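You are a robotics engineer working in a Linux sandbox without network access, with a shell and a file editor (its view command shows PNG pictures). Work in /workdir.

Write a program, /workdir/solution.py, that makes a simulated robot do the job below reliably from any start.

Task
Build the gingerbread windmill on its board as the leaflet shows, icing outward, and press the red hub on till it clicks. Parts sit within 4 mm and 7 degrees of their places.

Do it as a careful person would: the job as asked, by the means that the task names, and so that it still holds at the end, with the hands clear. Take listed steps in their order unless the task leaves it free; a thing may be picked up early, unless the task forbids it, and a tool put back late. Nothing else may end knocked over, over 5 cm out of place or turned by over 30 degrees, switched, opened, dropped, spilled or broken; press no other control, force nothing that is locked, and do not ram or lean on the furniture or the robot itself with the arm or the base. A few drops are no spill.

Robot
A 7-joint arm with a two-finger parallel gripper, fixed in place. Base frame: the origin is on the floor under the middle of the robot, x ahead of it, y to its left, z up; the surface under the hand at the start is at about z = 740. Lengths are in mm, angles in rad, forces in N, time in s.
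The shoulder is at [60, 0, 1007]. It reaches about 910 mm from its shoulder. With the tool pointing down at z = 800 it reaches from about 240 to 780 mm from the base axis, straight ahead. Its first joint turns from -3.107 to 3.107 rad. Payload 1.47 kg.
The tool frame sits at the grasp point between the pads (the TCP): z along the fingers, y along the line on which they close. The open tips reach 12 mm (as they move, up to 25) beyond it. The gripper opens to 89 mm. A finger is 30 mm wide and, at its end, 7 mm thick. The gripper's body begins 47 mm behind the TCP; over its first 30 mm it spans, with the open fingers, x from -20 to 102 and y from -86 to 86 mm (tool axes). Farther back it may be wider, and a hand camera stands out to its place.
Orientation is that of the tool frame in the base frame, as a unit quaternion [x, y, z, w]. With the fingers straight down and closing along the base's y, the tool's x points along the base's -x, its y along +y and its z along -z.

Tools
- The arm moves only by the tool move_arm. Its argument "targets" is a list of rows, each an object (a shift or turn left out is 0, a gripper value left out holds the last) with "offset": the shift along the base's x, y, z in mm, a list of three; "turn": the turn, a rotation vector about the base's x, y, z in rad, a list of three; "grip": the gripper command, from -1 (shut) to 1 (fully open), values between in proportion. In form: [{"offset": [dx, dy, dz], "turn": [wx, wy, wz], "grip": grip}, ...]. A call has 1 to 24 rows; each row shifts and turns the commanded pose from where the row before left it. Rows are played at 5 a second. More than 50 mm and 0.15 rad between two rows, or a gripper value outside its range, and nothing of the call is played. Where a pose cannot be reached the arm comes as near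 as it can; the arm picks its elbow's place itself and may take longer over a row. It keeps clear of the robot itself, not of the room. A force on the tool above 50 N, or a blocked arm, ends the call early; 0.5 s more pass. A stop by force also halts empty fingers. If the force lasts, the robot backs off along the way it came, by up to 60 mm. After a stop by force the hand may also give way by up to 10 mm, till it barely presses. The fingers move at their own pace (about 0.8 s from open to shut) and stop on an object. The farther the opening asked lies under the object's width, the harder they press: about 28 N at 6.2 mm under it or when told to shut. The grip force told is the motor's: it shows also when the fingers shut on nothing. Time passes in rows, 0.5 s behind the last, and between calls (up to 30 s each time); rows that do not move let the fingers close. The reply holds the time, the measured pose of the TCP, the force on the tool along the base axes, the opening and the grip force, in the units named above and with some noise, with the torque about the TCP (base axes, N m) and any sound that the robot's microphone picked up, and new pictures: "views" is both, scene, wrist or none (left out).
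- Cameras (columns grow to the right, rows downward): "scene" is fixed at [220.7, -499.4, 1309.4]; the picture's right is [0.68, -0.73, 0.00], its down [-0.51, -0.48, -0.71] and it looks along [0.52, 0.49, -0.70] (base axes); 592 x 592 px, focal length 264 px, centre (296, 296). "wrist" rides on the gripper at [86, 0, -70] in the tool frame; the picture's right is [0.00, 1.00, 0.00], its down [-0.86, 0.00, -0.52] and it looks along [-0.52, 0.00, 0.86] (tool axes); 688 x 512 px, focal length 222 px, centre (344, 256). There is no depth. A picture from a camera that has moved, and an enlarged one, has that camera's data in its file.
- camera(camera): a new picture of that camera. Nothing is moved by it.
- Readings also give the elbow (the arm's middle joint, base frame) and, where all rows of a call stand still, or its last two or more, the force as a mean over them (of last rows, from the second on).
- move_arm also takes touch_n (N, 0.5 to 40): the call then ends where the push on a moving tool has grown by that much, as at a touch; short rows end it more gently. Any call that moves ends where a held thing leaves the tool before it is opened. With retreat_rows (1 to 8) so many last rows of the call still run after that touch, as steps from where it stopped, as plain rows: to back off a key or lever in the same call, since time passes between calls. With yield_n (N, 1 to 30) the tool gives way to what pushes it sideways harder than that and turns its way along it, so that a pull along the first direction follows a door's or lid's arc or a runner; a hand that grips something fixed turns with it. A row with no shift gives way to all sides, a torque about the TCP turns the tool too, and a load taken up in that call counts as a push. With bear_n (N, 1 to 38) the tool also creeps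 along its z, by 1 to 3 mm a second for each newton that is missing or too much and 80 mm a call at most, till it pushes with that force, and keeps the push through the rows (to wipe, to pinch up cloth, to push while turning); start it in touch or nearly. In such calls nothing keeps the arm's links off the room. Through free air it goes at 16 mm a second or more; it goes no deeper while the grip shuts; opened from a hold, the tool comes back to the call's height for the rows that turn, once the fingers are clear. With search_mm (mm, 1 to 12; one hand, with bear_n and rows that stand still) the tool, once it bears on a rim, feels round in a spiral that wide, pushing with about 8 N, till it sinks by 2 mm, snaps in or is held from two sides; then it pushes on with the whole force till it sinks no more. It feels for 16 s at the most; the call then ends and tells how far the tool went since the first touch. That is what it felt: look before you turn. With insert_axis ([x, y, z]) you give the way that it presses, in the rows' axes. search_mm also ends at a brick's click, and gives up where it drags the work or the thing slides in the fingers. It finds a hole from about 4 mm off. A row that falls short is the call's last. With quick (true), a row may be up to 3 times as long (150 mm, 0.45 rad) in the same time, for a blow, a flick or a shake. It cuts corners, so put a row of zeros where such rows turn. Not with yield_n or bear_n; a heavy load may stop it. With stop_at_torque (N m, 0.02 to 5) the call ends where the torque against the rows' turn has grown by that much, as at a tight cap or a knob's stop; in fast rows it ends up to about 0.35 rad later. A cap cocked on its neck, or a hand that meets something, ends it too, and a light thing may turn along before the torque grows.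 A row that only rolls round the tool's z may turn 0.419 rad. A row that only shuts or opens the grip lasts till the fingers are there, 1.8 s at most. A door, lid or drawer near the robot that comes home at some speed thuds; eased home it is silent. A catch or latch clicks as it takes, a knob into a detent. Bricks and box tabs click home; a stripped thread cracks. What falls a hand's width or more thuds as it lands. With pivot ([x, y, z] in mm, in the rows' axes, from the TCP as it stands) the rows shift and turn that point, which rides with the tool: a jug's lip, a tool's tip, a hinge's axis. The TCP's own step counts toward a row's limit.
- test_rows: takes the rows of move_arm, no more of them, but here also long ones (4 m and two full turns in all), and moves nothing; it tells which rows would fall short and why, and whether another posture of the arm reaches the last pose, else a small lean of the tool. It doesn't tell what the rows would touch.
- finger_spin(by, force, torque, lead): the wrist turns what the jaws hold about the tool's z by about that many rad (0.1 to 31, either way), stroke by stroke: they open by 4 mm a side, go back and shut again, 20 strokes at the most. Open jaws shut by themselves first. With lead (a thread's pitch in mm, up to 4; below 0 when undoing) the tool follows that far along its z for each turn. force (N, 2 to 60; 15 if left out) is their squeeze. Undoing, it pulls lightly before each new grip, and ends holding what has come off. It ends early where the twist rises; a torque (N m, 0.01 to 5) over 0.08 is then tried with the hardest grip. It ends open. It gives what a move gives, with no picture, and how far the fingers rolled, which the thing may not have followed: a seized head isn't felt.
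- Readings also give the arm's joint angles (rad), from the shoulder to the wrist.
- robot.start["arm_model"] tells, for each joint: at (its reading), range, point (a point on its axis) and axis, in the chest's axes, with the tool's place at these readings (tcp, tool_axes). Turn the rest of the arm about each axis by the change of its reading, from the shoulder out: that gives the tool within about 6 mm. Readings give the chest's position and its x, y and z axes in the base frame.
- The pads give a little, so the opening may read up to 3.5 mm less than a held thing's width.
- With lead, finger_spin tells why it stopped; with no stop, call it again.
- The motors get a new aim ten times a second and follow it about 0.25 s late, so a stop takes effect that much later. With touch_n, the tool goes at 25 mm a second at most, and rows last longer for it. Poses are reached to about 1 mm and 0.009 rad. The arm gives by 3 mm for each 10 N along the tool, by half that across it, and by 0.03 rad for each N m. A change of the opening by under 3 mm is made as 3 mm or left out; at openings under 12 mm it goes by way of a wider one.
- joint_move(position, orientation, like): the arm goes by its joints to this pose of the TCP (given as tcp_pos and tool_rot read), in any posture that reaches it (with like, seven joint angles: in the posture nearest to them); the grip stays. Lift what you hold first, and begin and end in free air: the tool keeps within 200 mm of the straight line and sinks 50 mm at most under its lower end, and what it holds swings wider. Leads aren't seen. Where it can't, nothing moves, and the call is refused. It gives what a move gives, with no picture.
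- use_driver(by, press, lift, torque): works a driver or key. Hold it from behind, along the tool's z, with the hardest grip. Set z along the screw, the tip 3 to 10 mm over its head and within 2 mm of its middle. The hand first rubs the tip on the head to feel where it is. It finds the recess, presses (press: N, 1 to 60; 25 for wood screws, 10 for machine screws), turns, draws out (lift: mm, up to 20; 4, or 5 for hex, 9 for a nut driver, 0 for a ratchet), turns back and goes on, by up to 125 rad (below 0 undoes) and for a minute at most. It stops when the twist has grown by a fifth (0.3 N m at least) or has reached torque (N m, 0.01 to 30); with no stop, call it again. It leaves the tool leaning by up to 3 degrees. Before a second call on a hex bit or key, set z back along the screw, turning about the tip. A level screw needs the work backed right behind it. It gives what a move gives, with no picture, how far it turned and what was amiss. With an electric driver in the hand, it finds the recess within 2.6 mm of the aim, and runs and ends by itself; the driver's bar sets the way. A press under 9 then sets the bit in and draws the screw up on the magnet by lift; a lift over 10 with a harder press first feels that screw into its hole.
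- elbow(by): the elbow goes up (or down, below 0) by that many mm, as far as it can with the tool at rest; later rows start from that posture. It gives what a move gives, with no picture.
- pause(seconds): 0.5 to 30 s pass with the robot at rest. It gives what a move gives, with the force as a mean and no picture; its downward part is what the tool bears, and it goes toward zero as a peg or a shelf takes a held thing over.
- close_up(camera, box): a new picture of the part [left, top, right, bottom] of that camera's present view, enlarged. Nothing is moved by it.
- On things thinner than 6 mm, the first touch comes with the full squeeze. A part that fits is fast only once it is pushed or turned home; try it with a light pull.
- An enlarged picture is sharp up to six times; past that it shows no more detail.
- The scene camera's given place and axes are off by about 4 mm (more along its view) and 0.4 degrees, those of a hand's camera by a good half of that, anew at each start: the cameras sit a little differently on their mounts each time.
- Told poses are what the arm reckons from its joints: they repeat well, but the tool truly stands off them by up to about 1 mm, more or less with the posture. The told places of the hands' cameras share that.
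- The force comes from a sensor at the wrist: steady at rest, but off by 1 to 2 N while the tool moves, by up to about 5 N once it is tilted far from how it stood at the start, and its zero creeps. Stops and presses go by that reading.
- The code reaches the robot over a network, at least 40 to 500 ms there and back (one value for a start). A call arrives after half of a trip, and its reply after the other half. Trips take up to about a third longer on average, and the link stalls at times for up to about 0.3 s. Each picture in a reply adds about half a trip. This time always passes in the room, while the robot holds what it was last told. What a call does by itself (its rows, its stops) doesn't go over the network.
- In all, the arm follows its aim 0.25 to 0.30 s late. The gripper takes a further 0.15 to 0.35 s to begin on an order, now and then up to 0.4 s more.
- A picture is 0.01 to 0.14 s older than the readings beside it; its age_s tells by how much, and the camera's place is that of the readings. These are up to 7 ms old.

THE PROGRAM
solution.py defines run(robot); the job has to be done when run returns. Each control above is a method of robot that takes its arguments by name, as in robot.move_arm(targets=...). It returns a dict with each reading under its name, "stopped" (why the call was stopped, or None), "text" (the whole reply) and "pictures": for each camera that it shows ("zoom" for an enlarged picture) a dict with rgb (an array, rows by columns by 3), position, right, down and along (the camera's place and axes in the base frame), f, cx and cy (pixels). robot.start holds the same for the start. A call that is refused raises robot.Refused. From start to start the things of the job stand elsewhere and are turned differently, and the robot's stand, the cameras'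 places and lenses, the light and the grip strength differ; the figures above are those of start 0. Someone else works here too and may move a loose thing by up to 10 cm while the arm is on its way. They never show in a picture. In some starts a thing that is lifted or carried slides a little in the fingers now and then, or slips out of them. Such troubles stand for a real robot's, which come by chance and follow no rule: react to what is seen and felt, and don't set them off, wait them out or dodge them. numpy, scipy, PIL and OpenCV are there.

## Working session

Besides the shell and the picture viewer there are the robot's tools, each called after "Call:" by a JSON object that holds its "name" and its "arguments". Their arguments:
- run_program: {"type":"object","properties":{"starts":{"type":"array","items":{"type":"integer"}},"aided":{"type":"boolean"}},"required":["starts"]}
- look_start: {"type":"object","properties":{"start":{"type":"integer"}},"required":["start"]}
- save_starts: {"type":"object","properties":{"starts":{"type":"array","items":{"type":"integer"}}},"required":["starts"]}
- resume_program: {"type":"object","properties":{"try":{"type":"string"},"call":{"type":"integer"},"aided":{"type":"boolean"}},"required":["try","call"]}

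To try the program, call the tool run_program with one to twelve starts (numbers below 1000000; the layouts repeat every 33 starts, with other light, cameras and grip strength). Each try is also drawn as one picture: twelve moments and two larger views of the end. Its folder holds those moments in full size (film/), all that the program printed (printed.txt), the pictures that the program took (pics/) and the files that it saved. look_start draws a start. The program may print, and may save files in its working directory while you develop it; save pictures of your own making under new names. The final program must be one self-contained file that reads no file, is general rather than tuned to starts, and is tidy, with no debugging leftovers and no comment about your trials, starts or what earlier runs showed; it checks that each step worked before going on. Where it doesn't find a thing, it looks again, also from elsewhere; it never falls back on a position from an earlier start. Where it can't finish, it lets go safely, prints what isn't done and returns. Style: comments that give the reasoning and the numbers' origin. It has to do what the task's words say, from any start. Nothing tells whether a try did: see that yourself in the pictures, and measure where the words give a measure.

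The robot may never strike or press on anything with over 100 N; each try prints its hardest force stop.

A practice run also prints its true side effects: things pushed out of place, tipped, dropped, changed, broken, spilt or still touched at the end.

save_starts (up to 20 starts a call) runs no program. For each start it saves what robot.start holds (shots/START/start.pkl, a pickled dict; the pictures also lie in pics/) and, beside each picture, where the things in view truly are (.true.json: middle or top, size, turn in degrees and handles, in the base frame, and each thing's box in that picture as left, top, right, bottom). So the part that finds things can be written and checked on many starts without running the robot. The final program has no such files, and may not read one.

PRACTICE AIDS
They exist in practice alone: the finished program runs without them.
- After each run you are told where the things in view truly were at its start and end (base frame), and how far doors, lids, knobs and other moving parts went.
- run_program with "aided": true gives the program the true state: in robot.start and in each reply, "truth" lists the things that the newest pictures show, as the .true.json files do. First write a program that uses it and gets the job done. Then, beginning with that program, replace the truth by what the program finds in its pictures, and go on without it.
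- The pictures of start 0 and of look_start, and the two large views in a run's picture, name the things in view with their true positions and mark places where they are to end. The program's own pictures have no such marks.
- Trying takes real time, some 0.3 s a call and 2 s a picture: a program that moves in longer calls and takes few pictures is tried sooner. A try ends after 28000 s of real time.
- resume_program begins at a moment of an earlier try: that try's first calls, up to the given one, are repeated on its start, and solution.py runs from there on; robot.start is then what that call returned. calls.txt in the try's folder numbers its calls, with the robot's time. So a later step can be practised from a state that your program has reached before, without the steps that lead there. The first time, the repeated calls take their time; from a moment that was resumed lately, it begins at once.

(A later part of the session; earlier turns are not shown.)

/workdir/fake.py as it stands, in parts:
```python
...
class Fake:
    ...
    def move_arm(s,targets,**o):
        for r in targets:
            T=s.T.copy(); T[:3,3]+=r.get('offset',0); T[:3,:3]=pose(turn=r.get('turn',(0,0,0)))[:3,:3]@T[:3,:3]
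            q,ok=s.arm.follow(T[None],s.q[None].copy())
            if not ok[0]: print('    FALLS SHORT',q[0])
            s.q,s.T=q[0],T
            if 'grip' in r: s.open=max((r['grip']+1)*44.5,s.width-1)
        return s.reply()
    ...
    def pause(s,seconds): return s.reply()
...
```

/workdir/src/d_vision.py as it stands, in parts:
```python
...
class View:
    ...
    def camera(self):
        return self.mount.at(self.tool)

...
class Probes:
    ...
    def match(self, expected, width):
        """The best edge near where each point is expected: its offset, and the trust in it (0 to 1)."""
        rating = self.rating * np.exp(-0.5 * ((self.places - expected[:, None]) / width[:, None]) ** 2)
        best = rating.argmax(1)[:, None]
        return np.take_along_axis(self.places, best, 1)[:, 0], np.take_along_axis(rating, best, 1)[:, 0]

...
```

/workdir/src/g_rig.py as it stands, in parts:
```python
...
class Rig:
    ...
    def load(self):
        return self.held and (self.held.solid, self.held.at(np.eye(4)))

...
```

Call:
{"name": "run_program", "arguments": {"starts": [5,7]}}

```text
start 5: the program ran to its end; ended at 1677 s after 1028 calls; force stops 0; side effects: none; picture: runs/028_start5/film.png
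truly, at the start (base frame, mm): iced windmill board middle [523.0, -58.0, 750.0], turned 14.0 degrees; gingerbread wall middle [604.0, 361.0, 798.0], turned -98.0 degrees; gingerbread gable middle [690.0, 361.0, 823.0], turned -98.0 degrees; gingerbread roof middle [582.0, 212.0, 785.0], turned -98.0 degrees; forked gingerbread tree middle [523.0, 398.0, 784.0], turned -98.0 degrees; pointed gingerbread tree middle [509.0, 299.0, 794.0], turned -98.0 degrees; gingerbread fence middle [494.0, 200.0, 769.0], turned -98.0 degrees; marzipan sack middle [306.0, 33.0, 759.0], turned -122.0 degrees; gingerbread wall middle [657.0, -392.0, 798.0], turned -112.0 degrees; gingerbread gable middle [598.0, -536.0, 823.0], turned -112.0 degrees; gingerbread roof middle [520.0, -503.0, 785.0], turned -112.0 degrees; forked gingerbread tree middle [576.0, -365.0, 784.0], turned -112.0 degrees; pointed gingerbread tree middle [433.0, -490.0, 794.0], turned -112.0 degrees; gingerbread fence middle [363.0, -450.0, 769.0], turned -112.0 degrees; marzipan sack middle [473.0, 421.0, 767.0], turned 65.0 degrees; gingerbread sail cross middle [665.0, 197.0, 822.0], turned -98.0 degrees
truly, at the end (base frame, mm): iced windmill board middle [523.0, -58.0, 750.0], turned 14.0 degrees; gingerbread wall middle [483.0, -37.0, 804.0], turned -76.0 degrees; gingerbread gable middle [524.0, -63.0, 829.0], turned 14.0 degrees; gingerbread roof middle [547.0, -21.0, 881.0], turned 104.0 degrees; forked gingerbread tree middle [618.0, 12.0, 790.0], turned 14.0 degrees; pointed gingerbread tree middle [408.0, -41.0, 800.0], turned -77.0 degrees; gingerbread fence middle [641.0, -107.0, 775.0], turned 14.0 degrees; marzipan sack middle [572.0, -131.0, 773.0], turned 160.0 degrees; gingerbread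 wall middle [549.0, -20.0, 804.0], turned 104.0 degrees; gingerbread gable middle [507.0, 7.0, 829.0], turned -166.0 degrees; gingerbread roof middle [484.0, -35.0, 881.0], turned -76.0 degrees; forked gingerbread tree middle [408.0, -41.0, 790.0], turned 14.0 degrees; pointed gingerbread tree middle [618.0, 13.0, 800.0], turned 104.0 degrees; gingerbread fence middle [442.0, -156.0, 775.0], turned 14.0 degrees; marzipan sack middle [474.0, 419.0, 767.0], turned 65.0 degrees; gingerbread sail cross middle [531.0, -92.0, 871.0], turned -166.0 degrees
p sack 0.65/607 c0.90 0.4s
  fit417 #1009 sack[-2.0 1.2 -5.0 12.3 4.5 0.5] | sup sack 0.29/530 c0.82 0.4s
  fit418 #1009 sack[-0.1 0.4 0.1 1.6 0.2 0.1] | sup sack 0.29/529 c0.81 0.4s
  fit419 #1009 sack[-2.3 -1.0 1.2 1.9 -7.1 -0.3] | sup sack 0.21/135 c0.83 0.4s
  fit420 #1009 sack[0.1 -0.0 0.0 0.1 -0.8 -0.1] | sup sack 0.21/136 c0.83 0.4s
  fit421 #1009 sack[-4.3 -0.0 0.1 0.2 0.6 0.2] | sup sack 0.24/133 c0.82 0.4s
  fit422 #1009 sack[-0.3 -0.0 -0.0 0.1 0.4 0.0] | sup sack 0.25/133 c0.82 0.3s
== left sack at call 1010 t 1649
 take sack g 0.46 at [ 2.    0.   34.72] depth 30 cost 0.00 tilt 19 q [0.77 0.9  0.01 1.2  0.04 1.36 0.2 ]
  fit423 #1015 sack[0.9 -0.2 -0.1 -0.0 0.1 0.1] | sup sack 0.43/130 c0.91 0.1s
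Trying again: the sack is not where it was seen
 LOCATE sack near [475. 420. 768.] #1015
  fit424 #1026 sack[0.0 0.4 -0.0 0.5 -0.1 -0.2] | sup sack 0.66/606 c0.90 0.4s
  fit425 #1026 sack[0.0 0.0 -0.0 0.1 -0.0 -0.1] | sup sack 0.67/606 c0.90 0.4s
  fit426 #1026 sack[-0.9 0.6 0.1 0.5 -0.2 -0.2] | sup sack 0.67/606 c0.90 0.4s
  fit427 #1026 sack[0.0 0.1 -0.0 0.1 -0.0 -0.1] | sup sack 0.67/607 c0.90 0.4s
  fit428 #1026 sack[0.0 0.0 0.0 0.0 0.0 0.0] | sup sack 0.00/0 c0.00 0.1s
  fit429 #1026 sack[0.0 0.0 0.0 0.0 0.0 0.0] | sup sack 0.00/0 c0.00 0.1s
  fit430 #1026 sack[-0.5 -0.1 -0.0 0.2 -1.7 -0.1] | sup sack 0.66/611 c0.90 0.4s
  fit431 #1026 sack[0.0 0.0 -0.0 0.0 -0.0 -0.1] | sup sack 0.66/611 c0.90 0.4s
  fit432 #1026 sack[-1.9 1.7 -5.1 11.3 3.0 0.4] | sup sack 0.29/529 c0.82 0.4s
  fit433 #1026 sack[-0.4 -0.4 -0.7 0.6 0.8 0.2] | sup sack 0.27/524 c0.81 0.4s
  fit434 #1026 sack[-2.7 -0.8 1.1 1.3 -7.6 -0.3] | sup sack 0.21/136 c0.82 0.3s
  fit435 #1026 sack[0.1 -0.1 0.1 0.0 -0.8 -0.1] | sup sack 0.22/135 c0.82 0.3s
  fit436 #1026 sack[-1.9 0.1 -0.2 2.2 1.5 -0.1] | sup sack 0.27/166 c0.79 0.4s
  fit437 #1026 sack[-0.1 0.1 -0.1 0.1 0.6 -0.1] | sup sack 0.27/166 c0.79 0.4s
Giving up: the left sack does not stay in its place
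Not done: left sack not in its place
BUILT right wall [0.5 0.9 0.2] 0; left wall [0.3 0.5 0.5] 1; front gable [ 0.3 2.1 -0.4] 1; back gable [-0.4 1.4 0.1] 0; axle [ 0.1 -0.1 0.1] 1; sail [-0. -0.3 -1.7] 1; hub [ 0.7 0.3 -1.1] 1; right roof [-0.9 0.8 0.5] 1; left roof [0.7 1.4 0.6] 0; stick [-0.2 1.6 1. ] 1; right fork [ 1.3 1.4 -0.1] 0; left fork [ 0.1 -0.5 0.2] 0; right point [1.1 1.7 0.5] 0; left point [ 0.2 -0.3 -0.2] 0; right fence [ 0.4 0.2 -0.2] 1; left fence [ 0.6 0.1 -0.1] 1; right sack [ 0.6 -0.3 -0.1] 0
END call 1027 t 1677.2

start 7: the program ran to its end; ended at 1636 s after 917 calls; force stops 0; side effects: none; picture: runs/028_start7/film.png
truly, at the start (base frame, mm): iced windmill board middle [515.0, 45.0, 750.0], turned -90.0 degrees; gingerbread wall middle [595.0, 462.0, 798.0], turned -83.0 degrees; gingerbread gable middle [678.0, 485.0, 823.0], turned -83.0 degrees; gingerbread roof middle [613.0, 313.0, 785.0], turned -83.0 degrees; forked gingerbread tree middle [508.0, 477.0, 784.0], turned -83.0 degrees; pointed gingerbread tree middle [520.0, 378.0, 794.0], turned -83.0 degrees; gingerbread fence middle [531.0, 279.0, 769.0], turned -83.0 degrees; marzipan sack middle [459.0, 370.0, 767.0], turned -124.0 degrees; gingerbread wall middle [643.0, -210.0, 798.0], turned -63.0 degrees; gingerbread gable middle [714.0, -347.0, 823.0], turned -63.0 degrees; gingerbread roof middle [639.0, -386.0, 785.0], turned -63.0 degrees; forked gingerbread tree middle [570.0, -253.0, 784.0], turned -63.0 degrees; pointed gingerbread tree middle [573.0, -443.0, 794.0], turned -63.0 degrees; gingerbread fence middle [497.0, -471.0, 769.0], turned -63.0 degrees; marzipan sack middle [370.0, 143.0, 759.0], turned 7.0 degrees; gingerbread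 sail cross middle [698.0, 320.0, 822.0], turned -83.0 degrees
truly, at the end (base frame, mm): iced windmill board middle [515.0, 45.0, 750.0], turned -90.0 degrees; gingerbread wall middle [546.0, 11.0, 804.0], turned 0.0 degrees; gingerbread gable middle [583.0, 45.0, 829.0], turned 90.0 degrees; gingerbread roof middle [547.0, 78.0, 881.0], turned 180.0 degrees; forked gingerbread tree middle [561.0, 152.0, 790.0], turned -90.0 degrees; pointed gingerbread tree middle [560.0, 153.0, 800.0], turned -180.0 degrees; gingerbread fence middle [440.0, 147.0, 775.0], turned -90.0 degrees; marzipan sack middle [433.0, 75.0, 773.0], turned -5.0 degrees; gingerbread wall middle [546.0, 79.0, 804.0], turned 180.0 degrees; gingerbread gable middle [511.0, 46.0, 829.0], turned -90.0 degrees; gingerbread roof middle [547.0, 13.0, 881.0], turned 0.0 degrees; forked gingerbread tree middle [560.0, -63.0, 790.0], turned -90.0 degrees; pointed gingerbread tree middle [559.0, -64.0, 800.0], turned 1.0 degrees; gingerbread fence middle [441.0, -58.0, 775.0], turned -90.0 degrees; marzipan sack middle [347.0, -19.0, 753.0], turned 111.0 degrees; gingerbread sail cross middle [480.0, 46.0, 871.0], turned -90.0 degrees
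d[-4.1 -0.1 -2.3 0.0 -1.0 0.0] | sup sack 0.19/207 c0.51 0.4s
  fit313 #903 hold[-0.3 -0.2 -0.1 0.0 0.4 0.0] | sup sack 0.20/208 c0.51 0.4s
  fit314 #903 hold[-1.7 -0.1 -7.4 0.0 -5.5 0.0] | sup sack 0.18/196 c0.52 0.4s
  fit315 #903 hold[0.4 -0.2 2.6 -0.0 -6.6 0.0] | sup sack 0.26/199 c0.55 0.3s
  fit316 #903 hold[-0.0 -0.2 0.8 0.0 -2.1 0.0] | sup sack 0.27/197 c0.56 0.3s
  fit317 #903 hold[-2.4 -0.3 1.8 -0.2 11.7 0.1] | sup sack 0.17/245 c0.50 0.3s
  fit318 #903 hold[5.5 -0.2 6.3 0.0 -1.0 0.1] | sup sack 0.27/220 c0.64 0.3s
  fit319 #903 hold[1.3 -0.5 1.6 -0.0 -4.3 0.2] | sup sack 0.21/238 c0.50 0.3s
  fit320 #903 hold[4.7 0.2 0.4 0.1 2.7 -0.1] | sup sack 0.24/204 c0.60 0.3s
Trying again: the sack is no longer in the fingers
 LOCATE sack near [420.   7. 973.] #905
  fit321 #915 sack[0.4 0.0 0.0 -0.0 0.0 0.0] | sup sack 0.00/569 c0.06 0.5s
  fit322 #915 sack[0.1 0.0 0.0 -0.0 0.0 0.0] | sup sack 0.00/568 c0.06 0.5s
  fit323 #915 sack[4.0 0.8 -0.5 -1.5 0.0 0.1] | sup sack 0.08/469 c0.10 0.6s
  fit324 #915 sack[0.2 -0.0 -0.1 -0.2 -0.0 0.0] | sup sack 0.08/470 c0.10 0.6s
  fit325 #915 sack[-0.6 0.7 -0.4 -1.1 -0.1 -0.0] | sup sack 0.03/412 c0.11 0.5s
  fit326 #915 sack[0.1 0.1 -0.0 -0.2 -0.0 -0.0] | sup sack 0.03/407 c0.11 0.5s
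  fit327 #915 sack[1.1 -1.9 1.8 -1.8 1.4 0.1] | sup sack 0.53/528 c0.85 0.5s
  fit328 #915 sack[0.5 -0.6 -0.1 -1.6 -1.9 0.2] | sup sack 0.54/529 c0.85 0.5s
  fit329 #915 sack[1.2 1.0 1.0 1.0 2.8 -0.3] | sup sack 0.36/585 c0.84 0.6s
  fit330 #915 sack[-0.2 0.1 -0.0 0.1 0.4 -0.1] | sup sack 0.36/586 c0.84 0.6s
  fit331 #915 sack[0.3 -0.5 -6.5 2.1 1.8 0.0] | sup sack 0.08/155 c0.74 0.5s
  fit332 #915 sack[-0.1 -0.2 -0.2 0.7 1.1 0.0] | sup sack 0.10/160 c0.74 0.5s
  fit333 #915 sack[3.6 -2.6 -1.3 1.4 1.9 0.5] | sup sack 0.17/176 c0.79 0.5s
  fit334 #915 sack[0.3 -0.0 0.1 0.2 0.3 0.2] | sup sack 0.17/177 c0.79 0.5s
== right sack at call 916 t 1604
Giving up: the arm has no way to bring the right sack to its place
Not done: right sack not in its place
BUILT left wall [-0.4 0.9 0.1] 0; right wall [-0.4 0.9 0.2] 0; back gable [-0.3 1.6 0.2] 0; front gable [-0.7 1.7 0.2] 1; axle [-0.4 -0.  0.1] 1; sail [-1.3 -1.1 -1.5] 1; hub [-0.9 0.4 -1. ] 0; left roof [0.5 1.3 0.6] 0; right roof [-1.1 1.4 0.9] 0; stick [-0.5 1.1 1.1] 0; left fork [ 0.1 0.8 -0.1] 0; right fork [ 0.3 -0.6 0.2] 1; left point [ 0.4 -0.2 0.2] 0; right point [ 1. -1.3 0.5] 1; left fence [ 0.3 0. -0.2] 0; right fence [0.2 0.4 0.2] 0; left sack [-0.2 -0.7 0.1] 0
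END call 917 t 1636.0
```

```bash
cd /workdir; cat > sm.py <<'E'
# sm.py run_dir [from_line_pattern] : short log without routine fit lines
import sys,re
for d in sys.argv[1:]:
    print('#####',d)
    for l in open(d+'/printed.txt'):
        if re.match(r'\s+fit\d+',l) or l.startswith('   left') and abs(float(l.split()[1]))<2 or 'TOUCH' in l or re.match(r' (take|put) ',l): continue
        print(l.rstrip()[:200])
E
python3 sm.py runs/028_start5 runs/028_start7 | grep -v BUILT
```

```text
##### runs/028_start5
== wall at call 44 t 92
 PRESENT
== left wall at call 83 t 148
== gable at call 112 t 190
== back gable at call 145 t 252
== axle at call 180 t 312
== sail at call 212 t 365
== hub at call 242 t 407
== hub at call 268 t 450
   #305 move_arm keys {'heard': 'snap'}
== roof at call 311 t 518
 PRESENT
== roof at call 352 t 577
Trying again: the roof is not where it was seen
 LOCATE roof near [536. -27. 882.] #358
== left roof at call 370 t 605
== stick at call 398 t 645
== fork at call 427 t 684
== left fork at call 455 t 726
== point at call 484 t 770
== left point at call 516 t 832
   #526 move_arm F [-0.5 -0.5 -0.2] open 0.0 stopped in row 8: the held thing left the tool; the commanded pose is now the measured one
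Trying again: the point slipped out of the fingers
 LOCATE point near [507. 299. 826.] #528
== left point at call 539 t 869
== fence at call 570 t 921
== left fence at call 599 t 963
 LOCATE sack near [475. 422. 744.] #626
 LOCATE sack near [311.  38. 740.] #638
== sack at call 650 t 1037
== left sack at call 679 t 1090
   #690 move_arm F [-0.6 -0.5  0.2] open 27.2 stopped in row 1: the held thing left the tool; the commanded pose is now the measured one
Trying again: the sack slipped out of the fingers
 LOCATE sack near [475. 422. 770.] #692
== left sack at call 704 t 1135
 PRESENT
Trying again: the sack is no longer in the fingers
 LOCATE sack near [ 514. -143.  973.] #729
== left sack at call 759 t 1227
Trying again: the sack is not where it was seen
 LOCATE sack near [474. 421. 767.] #764
== left sack at call 776 t 1256
 PRESENT
Trying again: the sack is no longer in the fingers
 LOCATE sack near [ 514. -144.  972.] #801
== left sack at call 831 t 1351
Trying again: the sack is not where it was seen
 LOCATE sack near [475. 420. 767.] #836
== left sack at call 848 t 1380
Trying again: the sack is not where it was seen
 LOCATE sack near [475. 420. 767.] #853
== left sack at call 865 t 1408
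 PRESENT
Trying again: the sack is no longer in the fingers
 LOCATE sack near [ 514. -144.  972.] #891
== left sack at call 921 t 1501
 PRESENT
Trying again: the sack is no longer in the fingers
 LOCATE sack near [ 513. -144.  973.] #946
== left sack at call 976 t 1594
Trying again: the sack is not where it was seen
 LOCATE sack near [475. 420. 768.] #981
== left sack at call 993 t 1622
Trying again: the sack is not where it was seen
 LOCATE sack near [475. 421. 768.] #998
== left sack at call 1010 t 1649
Trying again: the sack is not where it was seen
 LOCATE sack near [475. 420. 768.] #1015
Giving up: the left sack does not stay in its place
Not done: left sack not in its place
END call 1027 t 1677.2
##### runs/028_start7
== wall at call 44 t 98
== right wall at call 71 t 143
   #87 move_arm F [-1.7 -0.2  5.9] open 6.4 None
   #88 pause F [-1.5 -0.3  5.7] open 6.4 None
 PRESENT
   left 12.3 open 6.4
 PRESENT
   left 12.1 open 6.4
 PRESENT
   left 12.3 open 6.4
 PRESENT
 PRESENT
   left 11.5 open 6.4
 PRESENT
== right wall at call 183 t 302
== gable at call 213 t 344
== front gable at call 247 t 406
== axle at call 280 t 467
== sail at call 312 t 522
== hub at call 342 t 568
== hub at call 368 t 609
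   #406 move_arm keys {'heard': 'snap'}
   #406 move_arm F [-2.  -0.1  2.8] open 53.1 None
== roof at call 412 t 681
   #434 move_arm F [-1.1  1.8  3.1] open 6.4 None
== right roof at call 440 t 724
== stick at call 468 t 765
== fork at call 496 t 806
 PRESENT
== right fork at call 536 t 864
   #558 move_arm F [-1.5  0.1  2.8] open 6.4 None
== point at call 564 t 906
== right point at call 595 t 966
 PRESENT
   left 2.8 open 6.4
 PRESENT
== fence at call 660 t 1079
== right fence at call 688 t 1120
 LOCATE sack near [382. 146. 740.] #715
 LOCATE sack near [462. 374. 741.] #726
== sack at call 737 t 1193
Trying again: the sack is not where it was seen
 LOCATE sack near [459. 371. 767.] #742
   #743 move_arm F [-2.7  0.6 -1.6] open 38.1 None
== sack at call 754 t 1246
== right sack at call 783 t 1313
Trying again: the jaws have missed the sack
 LOCATE sack near [370. 143. 758.] #795
== right sack at call 808 t 1369
 PRESENT
Trying again: the sack is no longer in the fingers
 LOCATE sack near [411.   9. 973.] #833
== right sack at call 844 t 1447
 PRESENT
Trying again: the sack is no longer in the fingers
 LOCATE sack near [411.   9. 972.] #869
== right sack at call 880 t 1527
 PRESENT
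Trying again: the sack is no longer in the fingers
 LOCATE sack near [420.   7. 973.] #905
== right sack at call 916 t 1604
Giving up: the arm has no way to bring the right sack to its place
Not done: right sack not in its place
END call 917 t 1636.0
```

```bash
cd /workdir; awk '/== sack at call 650/,/== left sack at call 759/' runs/028_start5/printed.txt | grep -v "hold\[.*sup sack 0\.[0-3]" | cut -c1-190 | grep -v "sack\[.*sup sack 0\.[0-3]" | head -50; awk '/== sack at call 737/,/== right sack at call 844/' runs/028_start7/printed.txt | grep -v "hold\[.*sup sack 0\.[0-3]" | cut -c1-190 | grep -v "sack\[.*sup sack 0\.[0-3]" | head -50
```

```text
== sack at call 650 t 1037
 take sack g 0.71 at [ 3.02  0.   37.54] depth 27 cost 0.23 tilt 19 q [ 0.23 -0.08 -0.01  2.74 -0.15  0.81 -0.2 ]
  fit174 #655 sack[-0.8 0.1 -0.1 0.1 0.2 -0.0] | sup sack 0.95/129 c0.92 0.1s
 put right sack cost 0.04 tilt 20 q [-0.35  0.66  0.03  1.61  0.15  1.19  0.41]
  fit175 #665 board[-0.6 1.3 -0.4 -0.0 0.0 -0.0] | sup board 0.70/1873 c0.99 gable 0.90/281 c0.91 0.5s
  fit176 #669 board[-0.9 1.0 0.1 0.0 0.0 0.0]; hold[-0.3 -0.1 0.1 -0.0 -0.1 0.0] | sup sack 0.68/137 c0.74 board 0.72/2555 c0.98 1.0s
  fit177 #669 hold[-0.4 -0.1 0.2 -0.1 -0.4 0.0] | sup sack 0.67/138 c0.75 0.3s
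   left -0.3 open 27.2
  fit178 #678 sack[0.5 -0.4 -0.0 0.0 0.1 0.0] | sup sack 0.98/140 c0.94 board 0.70/2520 c0.98 1.0s
  fit179 #678 sack[0.5 -0.4 -0.0 -0.1 0.0 0.8] | sup sack 0.98/138 c0.94 0.3s
== left sack at call 679 t 1090
 take sack g 0.46 at [ 2.    0.   34.72] depth 30 cost 0.00 tilt 17 q [0.77 0.87 0.01 1.26 0.03 1.3  0.28]
  fit180 #685 sack[-0.1 1.1 -0.0 0.2 0.1 -0.3] | sup sack 0.56/129 c0.92 0.1s
   #690 move_arm F [-0.6 -0.5  0.2] open 27.2 stopped in row 1: the held thing left the tool; the commanded pose is now the measured one
Trying again: the sack slipped out of the fingers
 LOCATE sack near [475. 422. 770.] #692
  fit181 #703 sack[-1.1 -0.1 0.4 0.3 2.3 -0.0] | sup sack 0.64/604 c0.90 0.4s
  fit182 #703 sack[-0.1 0.0 0.0 0.0 0.2 -0.0] | sup sack 0.64/604 c0.90 0.5s
  fit183 #703 sack[-2.0 -0.1 -2.7 1.1 1.6 -0.1] | sup sack 0.64/598 c0.90 0.5s
  fit184 #703 sack[-0.0 0.1 -0.1 0.1 0.1 -0.0] | sup sack 0.64/597 c0.90 0.5s
  fit187 #703 sack[-0.3 -1.2 -0.4 -0.3 -1.7 2.9] | sup sack 0.64/603 c0.90 0.5s
  fit188 #703 sack[0.0 0.0 -0.0 0.0 -0.0 0.5] | sup sack 0.64/600 c0.90 0.5s
== left sack at call 704 t 1135
 take sack g 0.46 at [ 2.    0.   34.72] depth 30 cost 0.00 tilt 19 q [0.76 0.9  0.02 1.21 0.06 1.35 0.25]
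  fit195 #709 sack[0.5 -0.2 -0.0 -0.1 0.1 0.1] | sup sack 0.46/129 c0.91 0.1s
 put left sack cost 0.40 tilt 20 q [-0.48  0.44  0.06  2.    0.31  0.95  0.7 ]
  fit196 #718 board[0.3 -0.4 -0.0 -0.0 -0.0 -0.1] | sup board 0.65/1884 c0.99 gable 0.97/355 c0.87 0.6s
 PRESENT
Trying again: the sack is no longer in the fingers
 LOCATE sack near [ 514. -143.  973.] #729
  fit214 #739 sack[0.3 0.1 0.3 0.2 0.2 -0.0] | sup sack 0.91/57 c0.64 0.5s
  fit215 #739 sack[0.0 0.0 0.0 0.1 0.0 -0.0] | sup sack 0.91/57 c0.64 0.5s
  fit224 #758 sack[1.2 -0.4 -0.1 0.0 -1.6 2.4] | sup sack 0.63/605 c0.90 0.5s
  fit225 #758 sack[0.1 -0.0 -0.0 -0.0 -0.1 0.7] | sup sack 0.63/606 c0.90 0.4s
== left sack at call 759 t 1227
== sack at call 737 t 1193
 take sack g 0.71 at [ 3.02  0.   37.54] depth 27 cost 0.00 tilt 21 q [0.71 0.77 0.01 1.42 0.05 1.32 0.17]
Trying again: the sack is not where it was seen
 LOCATE sack near [459. 371. 767.] #742
   #743 move_arm F [-2.7  0.6 -1.6] open 38.1 None
  fit208 #753 sack[-2.4 -0.9 -1.2 -1.5 0.7 -0.8] | sup sack 0.59/370 c0.93 0.5s
  fit209 #753 sack[-0.1 -0.1 -0.0 -0.1 0.2 -0.2] | sup sack 0.59/373 c0.93 0.5s
== sack at call 754 t 1246
 take sack g 0.71 at [ 3.02  0.   37.54] depth 27 cost 0.00 tilt 22 q [0.64 0.61 0.01 1.69 0.03 1.21 0.13]
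  fit210 #759 sack[1.1 0.2 -0.2 0.2 -0.0 -0.2] | sup sack 0.74/130 c0.91 0.1s
 put left sack cost 0.40 tilt 20 q [ 0.12 -0.01  0.07  2.71 -0.93  0.28 -1.54]
  fit211 #769 board[0.5 0.7 -0.2 0.0 0.0 -0.0] | sup board 0.67/1901 c0.99 gable 1.00/46 c0.79 0.5s
  fit212 #773 hold[-0.1 0.1 0.1 0.1 0.3 -0.0] | sup sack 0.76/172 c0.83 board 0.74/2568 c0.98 1.1s
  fit213 #773 hold[-0.2 0.1 0.2 0.2 1.0 -0.1] | sup sack 0.78/172 c0.83 0.4s
   left -0.7 open 27.2
  fit214 #782 sack[-0.2 -0.8 0.1 0.0 0.1 -0.0] | sup sack 0.96/178 c0.94 board 0.77/2409 c0.98 1.2s
  fit215 #782 sack[-0.2 -0.9 0.1 -0.1 0.1 -0.8] | sup sack 0.96/177 c0.94 0.4s
== right sack at call 783 t 1313
 take sack g 0.80 at [15.79  0.   31.96] depth 29 cost 0.06 tilt 10 q [ 0.56  0.07 -0.03  2.62 -0.29  0.56 -0.85]
  fit216 #789 sack[-0.5 0.1 0.1 -0.0 0.0 0.3] | sup sack 0.88/133 c0.90 0.1s
Trying again: the jaws have missed the sack
 LOCATE sack near [370. 143. 758.] #795
  fit217 #807 sack[-0.2 0.6 -0.2 0.0 -0.2 -0.5] | sup sack 0.92/576 c0.92 0.5s
  fit218 #807 sack[0.0 0.0 0.0 0.0 -0.0 -0.1] | sup sack 0.91/575 c0.92 0.5s
  fit219 #807 sack[1.2 0.1 -0.3 -0.1 -0.1 -0.4] | sup sack 0.92/577 c0.92 0.6s
  fit220 #807 sack[0.0 -0.0 -0.0 -0.0 -0.0 -0.1] | sup sack 0.92/576 c0.92 0.5s
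  fit225 #807 sack[-0.2 1.2 -0.9 0.1 0.0 0.1] | sup sack 0.93/576 c0.92 0.5s
  fit226 #807 sack[0.0 0.0 -0.0 0.1 0.0 -0.5] | sup sack 0.92/576 c0.92 0.6s
== right sack at call 808 t 1369
 take sack g 0.80 at [15.79  0.   31.96] depth 29 cost 0.07 tilt 10 q [ 0.56  0.07 -0.03  2.61 -0.27  0.57 -0.8 ]
  fit231 #813 sack[-0.8 0.2 -0.1 0.0 0.0 0.0] | sup sack 0.89/135 c0.87 0.1s
 put right sack cost 0.52 tilt 10 q [ 0.05 -0.03  0.01  2.75 -0.34  0.29 -2.24]
  fit232 #822 board[-0.1 0.2 0.3 0.0 0.0 -0.1] | sup board 0.65/1682 c0.99 gable 0.00/0 c0.00 0.5s
 PRESENT
Trying again: the sack is no longer in the fingers
 LOCATE sack near [411.   9. 973.] #833
  fit251 #843 sack[-1.5 -0.5 -0.1 -0.5 -0.2 0.2] | sup sack 0.92/568 c0.93 0.7s
  fit252 #843 sack[0.0 -0.0 -0.0 -0.0 -0.0 0.0] | sup sack 0.92/568 c0.93 0.6s
  fit259 #843 sack[-3.7 2.3 -1.0 -0.4 -0.2 0.3] | sup sack 0.92/568 c0.93 0.6s
  fit260 #843 sack[-0.0 0.0 -0.0 0.0 0.0 0.0] | sup sack 0.92/572 c0.93 0.6s
== right sack at call 844 t 1447
```

```bash
cd /workdir; grep -n "#6[12][0-9]" runs/024_start4/printed.txt | cut -c1-220 | head; grep -n "sack" runs/023_start1/printed.txt | cut -c1-200 | head -12; python3 - <<'E'
import json,glob
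for i in (0,4,5,7,9):
    f=glob.glob(f'/workdir/shots/{i}/pics/*scene*.true.json')[0]
    d=json.load(open(f))
    L=d if isinstance(d,list) else d.get('things',d)
    for t in L:
        if 'sack' in t['name']: print(i,t)
E
cat runs/022_start0/printed.txt | tail -20 | cut -c1-200
```

```text
30:  fit21 #615 sack[-0.2 0.2 -0.2 -0.0 0.2 0.5] | sup sack 0.94/130 c0.90 0.1s
31:   #618 move_arm F [-0.1 -0.5 -0.1] open 33.6 stopped in row 1: the held thing left the tool; the commanded pose is now the measured one
33: LOCATE sack near [108. 388. 759.] #620
199:== sack at call 555 t 922
200: take sack g 0.40 at [ 1.66  0.   33.79] depth 31 cost 0.63 tilt 20 q [1.47 0.47 0.17 2.15 0.37 0.23 2.31]
201:  fit119 #561 sack[2.2 0.4 -0.1 0.0 0.0 -0.1] | sup sack 0.24/101 c0.83 0.1s
204: put right sack cost 0.56 tilt 20 q [0.61 0.56 0.06 1.8  0.25 1.04 0.66]
205:  fit120 #572 board[-0.3 2.0 0.9 -0.1 0.2 -0.0]; scene[-0.7 2.0 -0.8 0.0 0.1 -0.1]; hold[0.1 0.0 0.0 -0.0 -0.1 0.0] | sup sack 0.15/111 c0.65 board 0.83/2396 c0.99 1.1s
206:  fit121 #572 hold[-4.0 0.1 -6.9 0.1 0.2 -0.0] | sup sack 0.61/100 c0.71 0.3s
207:  fit122 #572 hold[-0.0 0.1 0.0 0.1 -0.1 -0.0] | sup sack 0.59/95 c0.71 0.3s
219:<run_path>.Dropped: the sack slipped out of the fingers
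0 {'name': 'marzipan sack', 'centre': [680.0, 412.0, 759.0], 'size': [28.0, 28.0, 38.0], 'yaw': -41.0, 'tilt': 0, 'foot_top_z': [740.0, 778.0], 'box': [205, 224, 213, 235]}
0 {'name': 'marzipan sack', 'centre': [255.0, 220.0, 759.0], 'size': [28.0, 28.0, 38.0], 'yaw': -117.0, 'tilt': 0, 'foot_top_z': [740.0, 778.0], 'box': [112, 301, 127, 316]}
4 {'name': 'marzipan sack', 'centre': [107.0, 388.0, 759.0], 'size': [28.0, 28.0, 38.0], 'yaw': -27.0, 'tilt': 0, 'foot_top_z': [740.0, 778.0], 'box': [340, 378, 350, 387]}
4 {'name': 'marzipan sack', 'centre': [266.0, 411.0, 767.0], 'size': [28.0, 28.0, 38.0], 'yaw': 149.0, 'tilt': 0, 'foot_top_z': [748.0, 786.0], 'box': [300, 347, 309, 357]}
5 {'name': 'marzipan sack', 'centre': [306.0, 33.0, 759.0], 'size': [28.0, 28.0, 38.0], 'yaw': -122.0, 'tilt': 0, 'foot_top_z': [740.0, 778.0], 'box': [209, 273, 218, 285]}
5 {'name': 'marzipan sack', 'centre': [473.0, 421.0, 767.0], 'size': [28.0, 28.0, 38.0], 'yaw': 65.0, 'tilt': 0, 'foot_top_z': [748.0, 786.0], 'box': [239, 216, 245, 226]}
7 {'name': 'marzipan sack', 'centre': [459.0, 370.0, 767.0], 'size': [28.0, 28.0, 38.0], 'yaw': -124.0, 'tilt': 0, 'foot_top_z': [748.0, 786.0], 'box': [224, 272, 230, 281]}
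7 {'name': 'marzipan sack', 'centre': [370.0, 143.0, 759.0], 'size': [28.0, 28.0, 38.0], 'yaw': 7.0, 'tilt': 0, 'foot_top_z': [740.0, 778.0], 'box': [220, 301, 228, 312]}
9 {'name': 'marzipan sack', 'centre': [-80.0, 713.0, 759.0], 'size': [28.0, 28.0, 38.0], 'yaw': 140.0, 'tilt': 0, 'foot_top_z': [740.0, 778.0], 'box': [440, 372, 455, 382]}
9 {'name': 'marzipan sack', 'centre': [14.0, 461.0, 754.0], 'size': [28.0, 28.0, 38.0], 'yaw': -45.0, 'tilt': 90, 'foot_top_z': [735.0, 773.0], 'box': [368, 314, 378, 327]}
27.5 27.8 0.5 27.8 0.8 [-0.7, 0.1, -0.3]
27 26.6 1.1 26.6 0.8 [-0.6, 0.2, -0.2]
26.5 25.5 1.9 25.5 1.4 [-0.6, 0.3, 0.1]
26 25.9 1.2 25.9 1.2 [-0.6, 0.4, -0.3]
25 25.2 2.6 25.2 2.7 [-0.6, 0.4, -0.3]
Traceback (most recent call last):
  File "solution.py", line 1870, in run
    script(job)
  File "solution.py", line 1891, in script
    job.take(part, way.grasp, way.pick)
  File "solution.py", line 1839, in g
    return f(self, *a, **k)
  File "solution.py", line 1605, in take
    rig.jaws(0)
  File "solution.py", line 1889, in probe
    raise Trouble('x')
<run_path>.Trouble: x

BUILT right wall [0.7 0.9 0.1] 0; left wall [0.7 0.6 0.1] 1; front gable [0.4 1.9 0.5] 1; back gable [0.8 1.6 0.3] 0; axle [ 1.3 -2.1 -0.4] 1; sail [ 2.3 -0.6 -2. ] 1; hub [ 1.9 -4.4 -2. ] 1; right ro
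END call 524 t 880.5
```

```bash
cd /workdir; sed -n 683,692p runs/028_start5/calls.txt | cut -c1-200; cat > solution.py <<'E'
import numpy as np
def run(robot):
    def say(r): return '%.1f/%.1f%s' % (r['opening'], r['finger_force'], '!' if r['stopped'] else '')
    def j(o): return robot.move_arm(targets=[dict(grip=o/44.5-1)])
    def z():
        r = robot.camera(camera='wrist')
        return [(t['centre'], t['tilt']) for t in r['truth'] if 'sack' in t['name'] and t['centre'][1] > 300]
    print(say(robot.pause(seconds=0.5)), z())
    for seq in ((30.5, 27), (30, 26.5), (29.5, 26), (29, 25.5)):
        out = [say(j(o)) for o in seq]
        out += [say(robot.pause(seconds=0.5)) for _ in range(3)]
        robot.close_up(camera='wrist', box=[244, 150, 444, 300])
        out += ['up', say(robot.move_arm(targets=[dict(offset=[0, 0, 2])] * 3)), say(robot.pause(seconds=0.5)), z()]
        out += ['down', say(robot.move_arm(targets=[dict(offset=[0, 0, -2])] * 3))]
        print(seq, *out, say(j(36)))
E
```

```text
683 1104.2 s move_arm
684 1105.2 s pause
685 1105.3 s close_up
686 1106.5 s move_arm
687 1109.7 s move_arm
688 1110.9 s move_arm
689 1112.3 s move_arm
690 1113.0 s move_arm
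691 1114.5 s move_arm
692 1116.9 s move_arm
```

Call:
{"name": "resume_program", "arguments": {"try": "028_start5", "call": 687, "aided": true}}

```text
start 5: the program ran to its end; ended at 1158 s after 46 calls; force stops 0; side effects: none; picture: runs/029_start5/film.png
truly, at the start (base frame, mm): iced windmill board middle [523.0, -58.0, 750.0], turned 14.0 degrees; gingerbread wall middle [604.0, 361.0, 798.0], turned -98.0 degrees; gingerbread gable middle [690.0, 361.0, 823.0], turned -98.0 degrees; gingerbread roof middle [582.0, 212.0, 785.0], turned -98.0 degrees; forked gingerbread tree middle [523.0, 398.0, 784.0], turned -98.0 degrees; pointed gingerbread tree middle [509.0, 299.0, 794.0], turned -98.0 degrees; gingerbread fence middle [494.0, 200.0, 769.0], turned -98.0 degrees; marzipan sack middle [306.0, 33.0, 759.0], turned -122.0 degrees; gingerbread wall middle [657.0, -392.0, 798.0], turned -112.0 degrees; gingerbread gable middle [598.0, -536.0, 823.0], turned -112.0 degrees; gingerbread roof middle [520.0, -503.0, 785.0], turned -112.0 degrees; forked gingerbread tree middle [576.0, -365.0, 784.0], turned -112.0 degrees; pointed gingerbread tree middle [433.0, -490.0, 794.0], turned -112.0 degrees; gingerbread fence middle [363.0, -450.0, 769.0], turned -112.0 degrees; marzipan sack middle [473.0, 421.0, 767.0], turned 65.0 degrees; gingerbread sail cross middle [665.0, 197.0, 822.0], turned -98.0 degrees
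truly, at the end (base frame, mm): iced windmill board middle [523.0, -58.0, 750.0], turned 14.0 degrees; gingerbread wall middle [483.0, -37.0, 804.0], turned -76.0 degrees; gingerbread gable middle [525.0, -63.0, 829.0], turned 14.0 degrees; gingerbread roof middle [547.0, -19.0, 881.0], turned 104.0 degrees; forked gingerbread tree middle [618.0, 12.0, 790.0], turned 14.0 degrees; pointed gingerbread tree middle [408.0, -38.0, 800.0], turned -77.0 degrees; gingerbread fence middle [641.0, -107.0, 775.0], turned 14.0 degrees; marzipan sack middle [572.0, -131.0, 773.0], turned 161.0 degrees; gingerbread wall middle [549.0, -20.0, 804.0], turned 104.0 degrees; gingerbread gable middle [507.0, 7.0, 829.0], turned -166.0 degrees; gingerbread roof middle [485.0, -36.0, 881.0], turned -76.0 degrees; forked gingerbread tree middle [408.0, -39.0, 790.0], turned 13.0 degrees; pointed gingerbread tree middle [618.0, 13.0, 800.0], turned 104.0 degrees; gingerbread fence middle [442.0, -156.0, 775.0], turned 13.0 degrees; marzipan sack middle [473.0, 421.0, 767.0], turned 65.0 degrees; gingerbread sail cross middle [532.0, -93.0, 871.0], turned -166.0 degrees
38.4/0.1 [([473.0, 421.0, 767.0], 0)]
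(30.5, 27) 30.4/0.1 25.9/1.6 25.9/1.2 25.9/1.8 25.9/1.4 up 25.9/1.4 25.9/0.8 [([473.0, 421.0, 773.0], 0)] down 25.9/1.4 35.5/0.0
(30, 26.5) 29.4/0.1 25.9/1.3 25.9/1.7 25.9/1.4 25.9/1.4 up 25.9/1.2 25.9/1.5 [([473.0, 421.0, 773.0], 0)] down 25.9/1.1 35.5/0.0
(29.5, 26) 29.4/0.0 26.2/1.2 26.2/1.2 26.2/1.0 26.2/1.0 up 26.2/1.3 26.2/1.1 [([473.0, 421.0, 773.0], 0)] down 26.2/1.1 35.8/0.1
(29, 25.5) 29.1/0.0 25.6/1.9 25.6/1.9 25.6/2.0 25.6/1.6 up 25.6/2.1 25.6/1.7 [([473.0, 421.0, 773.0], 0)] down 25.6/2.0 35.8/0.2
```

```bash
cd /workdir; cat > solution.py <<'E'
import numpy as np
def run(robot):
    def say(r): return '%.1f/%.1f%s' % (r['opening'], r['finger_force'], '!' if r['stopped'] else '')
    def j(o): return robot.move_arm(targets=[dict(grip=o/44.5-1)])
    for k in range(30):
        seq = (29.4, 26)
        out = [say(j(o)) for o in seq]
        out += [say(robot.pause(seconds=0.5)) for _ in range(2)]
        print(*out, say(j(34)), end=' | ' if k % 3 < 2 else '\n')
E
```

```text
(no output)
```

Call:
{"name": "resume_program", "arguments": {"try": "024_start4", "call": 617}}

```text
start 4: the program ran to its end; ended at 1144 s after 150 calls; force stops 0; side effects: none; picture: runs/030_start4/film.png
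truly, at the start (base frame, mm): iced windmill board middle [492.0, 255.0, 750.0], turned -44.0 degrees; gingerbread wall middle [251.0, 589.0, 798.0], turned -40.0 degrees; gingerbread gable middle [296.0, 662.0, 823.0], turned -40.0 degrees; gingerbread roof middle [365.0, 492.0, 785.0], turned -40.0 degrees; forked gingerbread tree middle [177.0, 541.0, 784.0], turned -40.0 degrees; pointed gingerbread tree middle [253.0, 476.0, 794.0], turned -40.0 degrees; gingerbread fence middle [329.0, 411.0, 769.0], turned -40.0 degrees; marzipan sack middle [107.0, 388.0, 759.0], turned -27.0 degrees; gingerbread wall middle [761.0, 141.0, 798.0], turned -43.0 degrees; gingerbread gable middle [875.0, 36.0, 823.0], turned -43.0 degrees; gingerbread roof middle [817.0, -27.0, 785.0], turned -43.0 degrees; forked gingerbread tree middle [707.0, 75.0, 784.0], turned -43.0 degrees; pointed gingerbread tree middle [774.0, -103.0, 794.0], turned -43.0 degrees; gingerbread fence middle [713.0, -155.0, 769.0], turned -43.0 degrees; marzipan sack middle [266.0, 411.0, 767.0], turned 149.0 degrees; gingerbread sail cross middle [422.0, 555.0, 822.0], turned -40.0 degrees
truly, at the end (base frame, mm): iced windmill board middle [492.0, 255.0, 750.0], turned -44.0 degrees; gingerbread wall middle [538.0, 253.0, 804.0], turned 46.0 degrees; gingerbread roof middle [537.0, 255.0, 882.0], turned 46.0 degrees; pointed gingerbread tree middle [600.0, 211.0, 800.0], turned -134.0 degrees; gingerbread fence middle [514.0, 129.0, 775.0], turned 137.0 degrees; marzipan sack middle [108.0, 388.0, 759.0], turned -25.0 degrees; gingerbread wall middle [489.0, 300.0, 804.0], turned -134.0 degrees; gingerbread gable middle [539.0, 303.0, 829.0], turned 136.0 degrees; gingerbread roof middle [491.0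, 300.0, 882.0], turned -134.0 degrees; forked gingerbread tree middle [444.0, 363.0, 790.0], turned 136.0 degrees; pointed gingerbread tree middle [445.0, 363.0, 800.0], turned -134.0 degrees; gingerbread fence middle [366.0, 272.0, 775.0], turned -44.0 degrees; marzipan sack middle [457.0, 174.0, 773.0], turned -16.0 degrees; gingerbread sail cross middle [468.0, 230.0, 871.0], turned 136.0 degrees; striped ridge stick middle [514.0, 277.0, 913.0], turned -44.0 degrees; red hub sweet middle [459.0, 220.0, 871.0], turned -43.0 degrees
29.6/0.2 26.4/0.9 26.4/1.6 26.4/0.9 33.9/0.1 | 29.1/0.0 33.9/0.1 26.4/0.2 26.4/0.8 33.6/0.0 | 29.6/0.0 25.9/0.6 25.9/0.7 25.9/0.6 33.6/0.1
29.6/0.0 25.9/0.6 25.9/1.1 25.9/1.1 33.9/0.1 | 29.1/0.1 26.4/0.9 26.4/0.6 26.4/1.4 34.4/0.1 | 29.1/0.1 26.4/0.4 26.4/0.3 26.4/0.3 33.6/0.1
29.6/0.0 25.9/0.7 25.9/0.8 25.9/1.2 33.6/0.0 | 29.6/0.0 25.9/1.1 25.9/0.4 25.9/1.0 33.9/0.1 | 29.1/0.1 26.4/0.5 26.4/0.8 26.4/0.8 34.4/0.0
29.1/0.0 26.4/0.2 26.4/0.6 26.4/0.2 33.6/0.1 | 29.6/0.1 25.9/1.1 25.9/1.0 25.9/0.7 33.6/0.0 | 29.6/0.0 25.9/1.0 25.9/0.9 25.9/1.1 33.9/0.0
29.1/0.0 26.4/0.8 26.4/0.6 26.4/0.7 34.4/0.1 | 29.1/0.1 26.4/0.1 26.4/0.0 26.4/0.1 33.6/0.0 | 29.6/0.1 25.9/0.8 25.9/0.7 25.9/1.5 33.6/0.0
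29.6/0.1 25.9/1.0 25.9/0.7 25.9/0.8 33.9/0.1 | 29.1/0.0 26.4/0.8 26.4/0.0 26.4/0.6 34.4/0.0 | 29.1/0.1 26.4/1.2 26.4/0.5 26.4/0.2 33.6/0.1
29.6/0.0 25.9/1.7 25.9/0.7 25.9/0.8 33.6/0.1 | 29.6/0.0 25.9/0.7 25.9/1.0 25.9/0.7 33.9/0.2 | 29.1/0.1 26.4/0.7 26.4/0.5 26.4/0.3 34.4/0.1
29.1/0.1 26.4/0.5 26.4/0.0 26.4/0.3 33.6/0.0 | 29.6/0.0 25.9/0.9 25.9/0.6 25.9/1.1 33.6/0.0 | 29.6/0.1 25.9/0.8 25.9/1.3 25.9/1.0 33.9/0.0
28.8/0.0 26.4/0.1 26.4/1.1 26.4/0.2 34.4/0.0 | 29.1/0.1 26.4/0.1 26.4/0.5 26.4/0.3 34.4/0.1 | 29.6/0.0 25.6/0.1 25.6/0.6 25.6/0.6 33.6/0.1
29.6/0.1 25.9/0.7 25.9/0.6 25.9/0.5 33.9/0.0 | 28.8/0.1 25.9/0.4 25.9/0.8 25.9/1.0 33.9/0.2 | 29.1/0.2 26.4/0.4 26.4/0.6 26.4/1.0 34.4/0.1
```

```bash
cd /workdir; cat > solution.py <<'E'
import numpy as np
from PIL import Image
def run(robot):
    def say(r): return '%.1f/%.1f%s' % (r['opening'], r['finger_force'], '!' if r['stopped'] else '')
    def j(o, **k): return robot.move_arm(targets=[dict(grip=o/44.5-1)], **k)
    t = robot.pause(seconds=0.5)['t']; ev = 0
    for k in range(16):
        a = j(29); t = a['t']
        r = j(25.5, views='wrist'); dt = r['t'] - t
        out = [say(a), say(r), 'dt %.1f' % dt]
        if r['opening'] > 28 or r['finger_force'] > 4 or k == 0:
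            Image.fromarray(r['pictures']['wrist']['rgb']).save('ev%d.png' % k)
            if k: print(r['text'])
        out += [say(robot.pause(seconds=0.5)) for _ in range(2)]
        print(*out, say(j(34)), end=' | ' if k % 2 < 1 else '\n')
E
```

```text
(no output)
```

Call:
{"name": "resume_program", "arguments": {"try": "024_start4", "call": 617}}

```text
start 4: the program ran to its end; ended at 1064 s after 81 calls; force stops 0; side effects: none; picture: runs/031_start4/film.png
truly, at the start (base frame, mm): iced windmill board middle [492.0, 255.0, 750.0], turned -44.0 degrees; gingerbread wall middle [251.0, 589.0, 798.0], turned -40.0 degrees; gingerbread gable middle [296.0, 662.0, 823.0], turned -40.0 degrees; gingerbread roof middle [365.0, 492.0, 785.0], turned -40.0 degrees; forked gingerbread tree middle [177.0, 541.0, 784.0], turned -40.0 degrees; pointed gingerbread tree middle [253.0, 476.0, 794.0], turned -40.0 degrees; gingerbread fence middle [329.0, 411.0, 769.0], turned -40.0 degrees; marzipan sack middle [107.0, 388.0, 759.0], turned -27.0 degrees; gingerbread wall middle [761.0, 141.0, 798.0], turned -43.0 degrees; gingerbread gable middle [875.0, 36.0, 823.0], turned -43.0 degrees; gingerbread roof middle [817.0, -27.0, 785.0], turned -43.0 degrees; forked gingerbread tree middle [707.0, 75.0, 784.0], turned -43.0 degrees; pointed gingerbread tree middle [774.0, -103.0, 794.0], turned -43.0 degrees; gingerbread fence middle [713.0, -155.0, 769.0], turned -43.0 degrees; marzipan sack middle [266.0, 411.0, 767.0], turned 149.0 degrees; gingerbread sail cross middle [422.0, 555.0, 822.0], turned -40.0 degrees
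truly, at the end (base frame, mm): iced windmill board middle [492.0, 255.0, 750.0], turned -44.0 degrees; gingerbread wall middle [538.0, 253.0, 804.0], turned 46.0 degrees; gingerbread roof middle [537.0, 255.0, 882.0], turned 46.0 degrees; pointed gingerbread tree middle [600.0, 211.0, 800.0], turned -134.0 degrees; gingerbread fence middle [514.0, 129.0, 775.0], turned 137.0 degrees; marzipan sack middle [108.0, 386.0, 759.0], turned -25.0 degrees; gingerbread wall middle [489.0, 300.0, 804.0], turned -134.0 degrees; gingerbread gable middle [539.0, 303.0, 829.0], turned 136.0 degrees; gingerbread roof middle [491.0, 300.0, 882.0], turned -134.0 degrees; forked gingerbread tree middle [444.0, 363.0, 790.0], turned 136.0 degrees; pointed gingerbread tree middle [445.0, 363.0, 800.0], turned -134.0 degrees; gingerbread fence middle [366.0, 272.0, 775.0], turned -44.0 degrees; marzipan sack middle [457.0, 174.0, 773.0], turned -16.0 degrees; gingerbread sail cross middle [468.0, 230.0, 871.0], turned 136.0 degrees; striped ridge stick middle [514.0, 277.0, 913.0], turned -44.0 degrees; red hub sweet middle [459.0, 220.0, 871.0], turned -43.0 degrees
28.8/0.1 25.3/2.5 dt 1.3 25.6/2.0 25.6/1.6 34.4/0.2 | 29.1/0.0 25.9/1.4 dt 1.3 25.9/1.7 25.9/2.0 33.6/0.0
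28.8/0.1 25.6/1.7 dt 1.4 25.6/1.5 25.6/2.1 34.4/0.1 | 29.1/0.1 25.9/1.2 dt 1.3 25.9/0.5 25.9/1.2 33.6/0.1
28.8/0.1 25.6/1.4 dt 1.3 25.6/1.9 25.6/1.4 34.4/0.0 | 29.1/0.1 25.9/1.6 dt 1.4 25.9/1.8 25.9/1.5 33.6/0.0
28.8/0.0 25.3/1.8 dt 1.3 25.3/1.5 25.3/1.4 33.9/0.1 | 29.1/0.0 25.9/1.7 dt 1.4 25.9/1.4 25.9/1.9 33.6/0.0
28.8/0.0 25.3/2.5 dt 1.3 25.3/2.3 25.3/1.6 33.9/0.1 | 29.1/0.0 25.6/1.3 dt 1.3 25.6/1.0 25.6/1.4 33.6/0.1
28.5/0.0 25.3/1.9 dt 1.3 25.3/2.1 25.3/1.6 33.9/0.1 | 29.1/0.0 25.6/1.3 dt 1.3 25.9/1.4 25.9/1.3 33.6/0.3
28.8/0.2 25.3/1.9 dt 1.3 25.3/2.4 25.3/2.2 33.9/0.0 | 29.1/0.1 25.6/1.0 dt 1.3 25.6/1.4 25.6/1.1 33.6/0.1
28.8/0.1 25.6/1.6 dt 1.3 25.6/1.9 25.6/1.8 34.4/0.1 | 29.1/0.1 25.9/1.3 dt 1.4 25.9/1.0 25.9/0.8 33.9/0.1
```

```bash
cd /workdir; cat > solution.py <<'E'
import numpy as np
from PIL import Image
def run(robot):
    def say(r): return '%.1f/%.1f%s' % (r['opening'], r['finger_force'], '!' if r['stopped'] else '')
    def j(o, **k): return robot.move_arm(targets=[dict(grip=o/44.5-1)], **k)
    a = robot.pause(seconds=0.5)
    for k in range(24):
        t = a['t']
        r = j(26, views='wrist'); dt = r['t'] - t
        out = [say(r), 'dt %.1f' % dt]
        if r['opening'] > 28 or r['finger_force'] > 4 or k == 0:
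            Image.fromarray(r['pictures']['wrist']['rgb']).save('ev%d.png' % k)
            if k: print([l for l in r['text'].split('\n') if 'joint' not in l and 'chest' not in l])
        out += [say(robot.pause(seconds=0.5)) for _ in range(2)]
        a = j(38)
        print(*out, end=' | ' if k % 4 < 3 else '\n')
E
```

```text
(no output)
```

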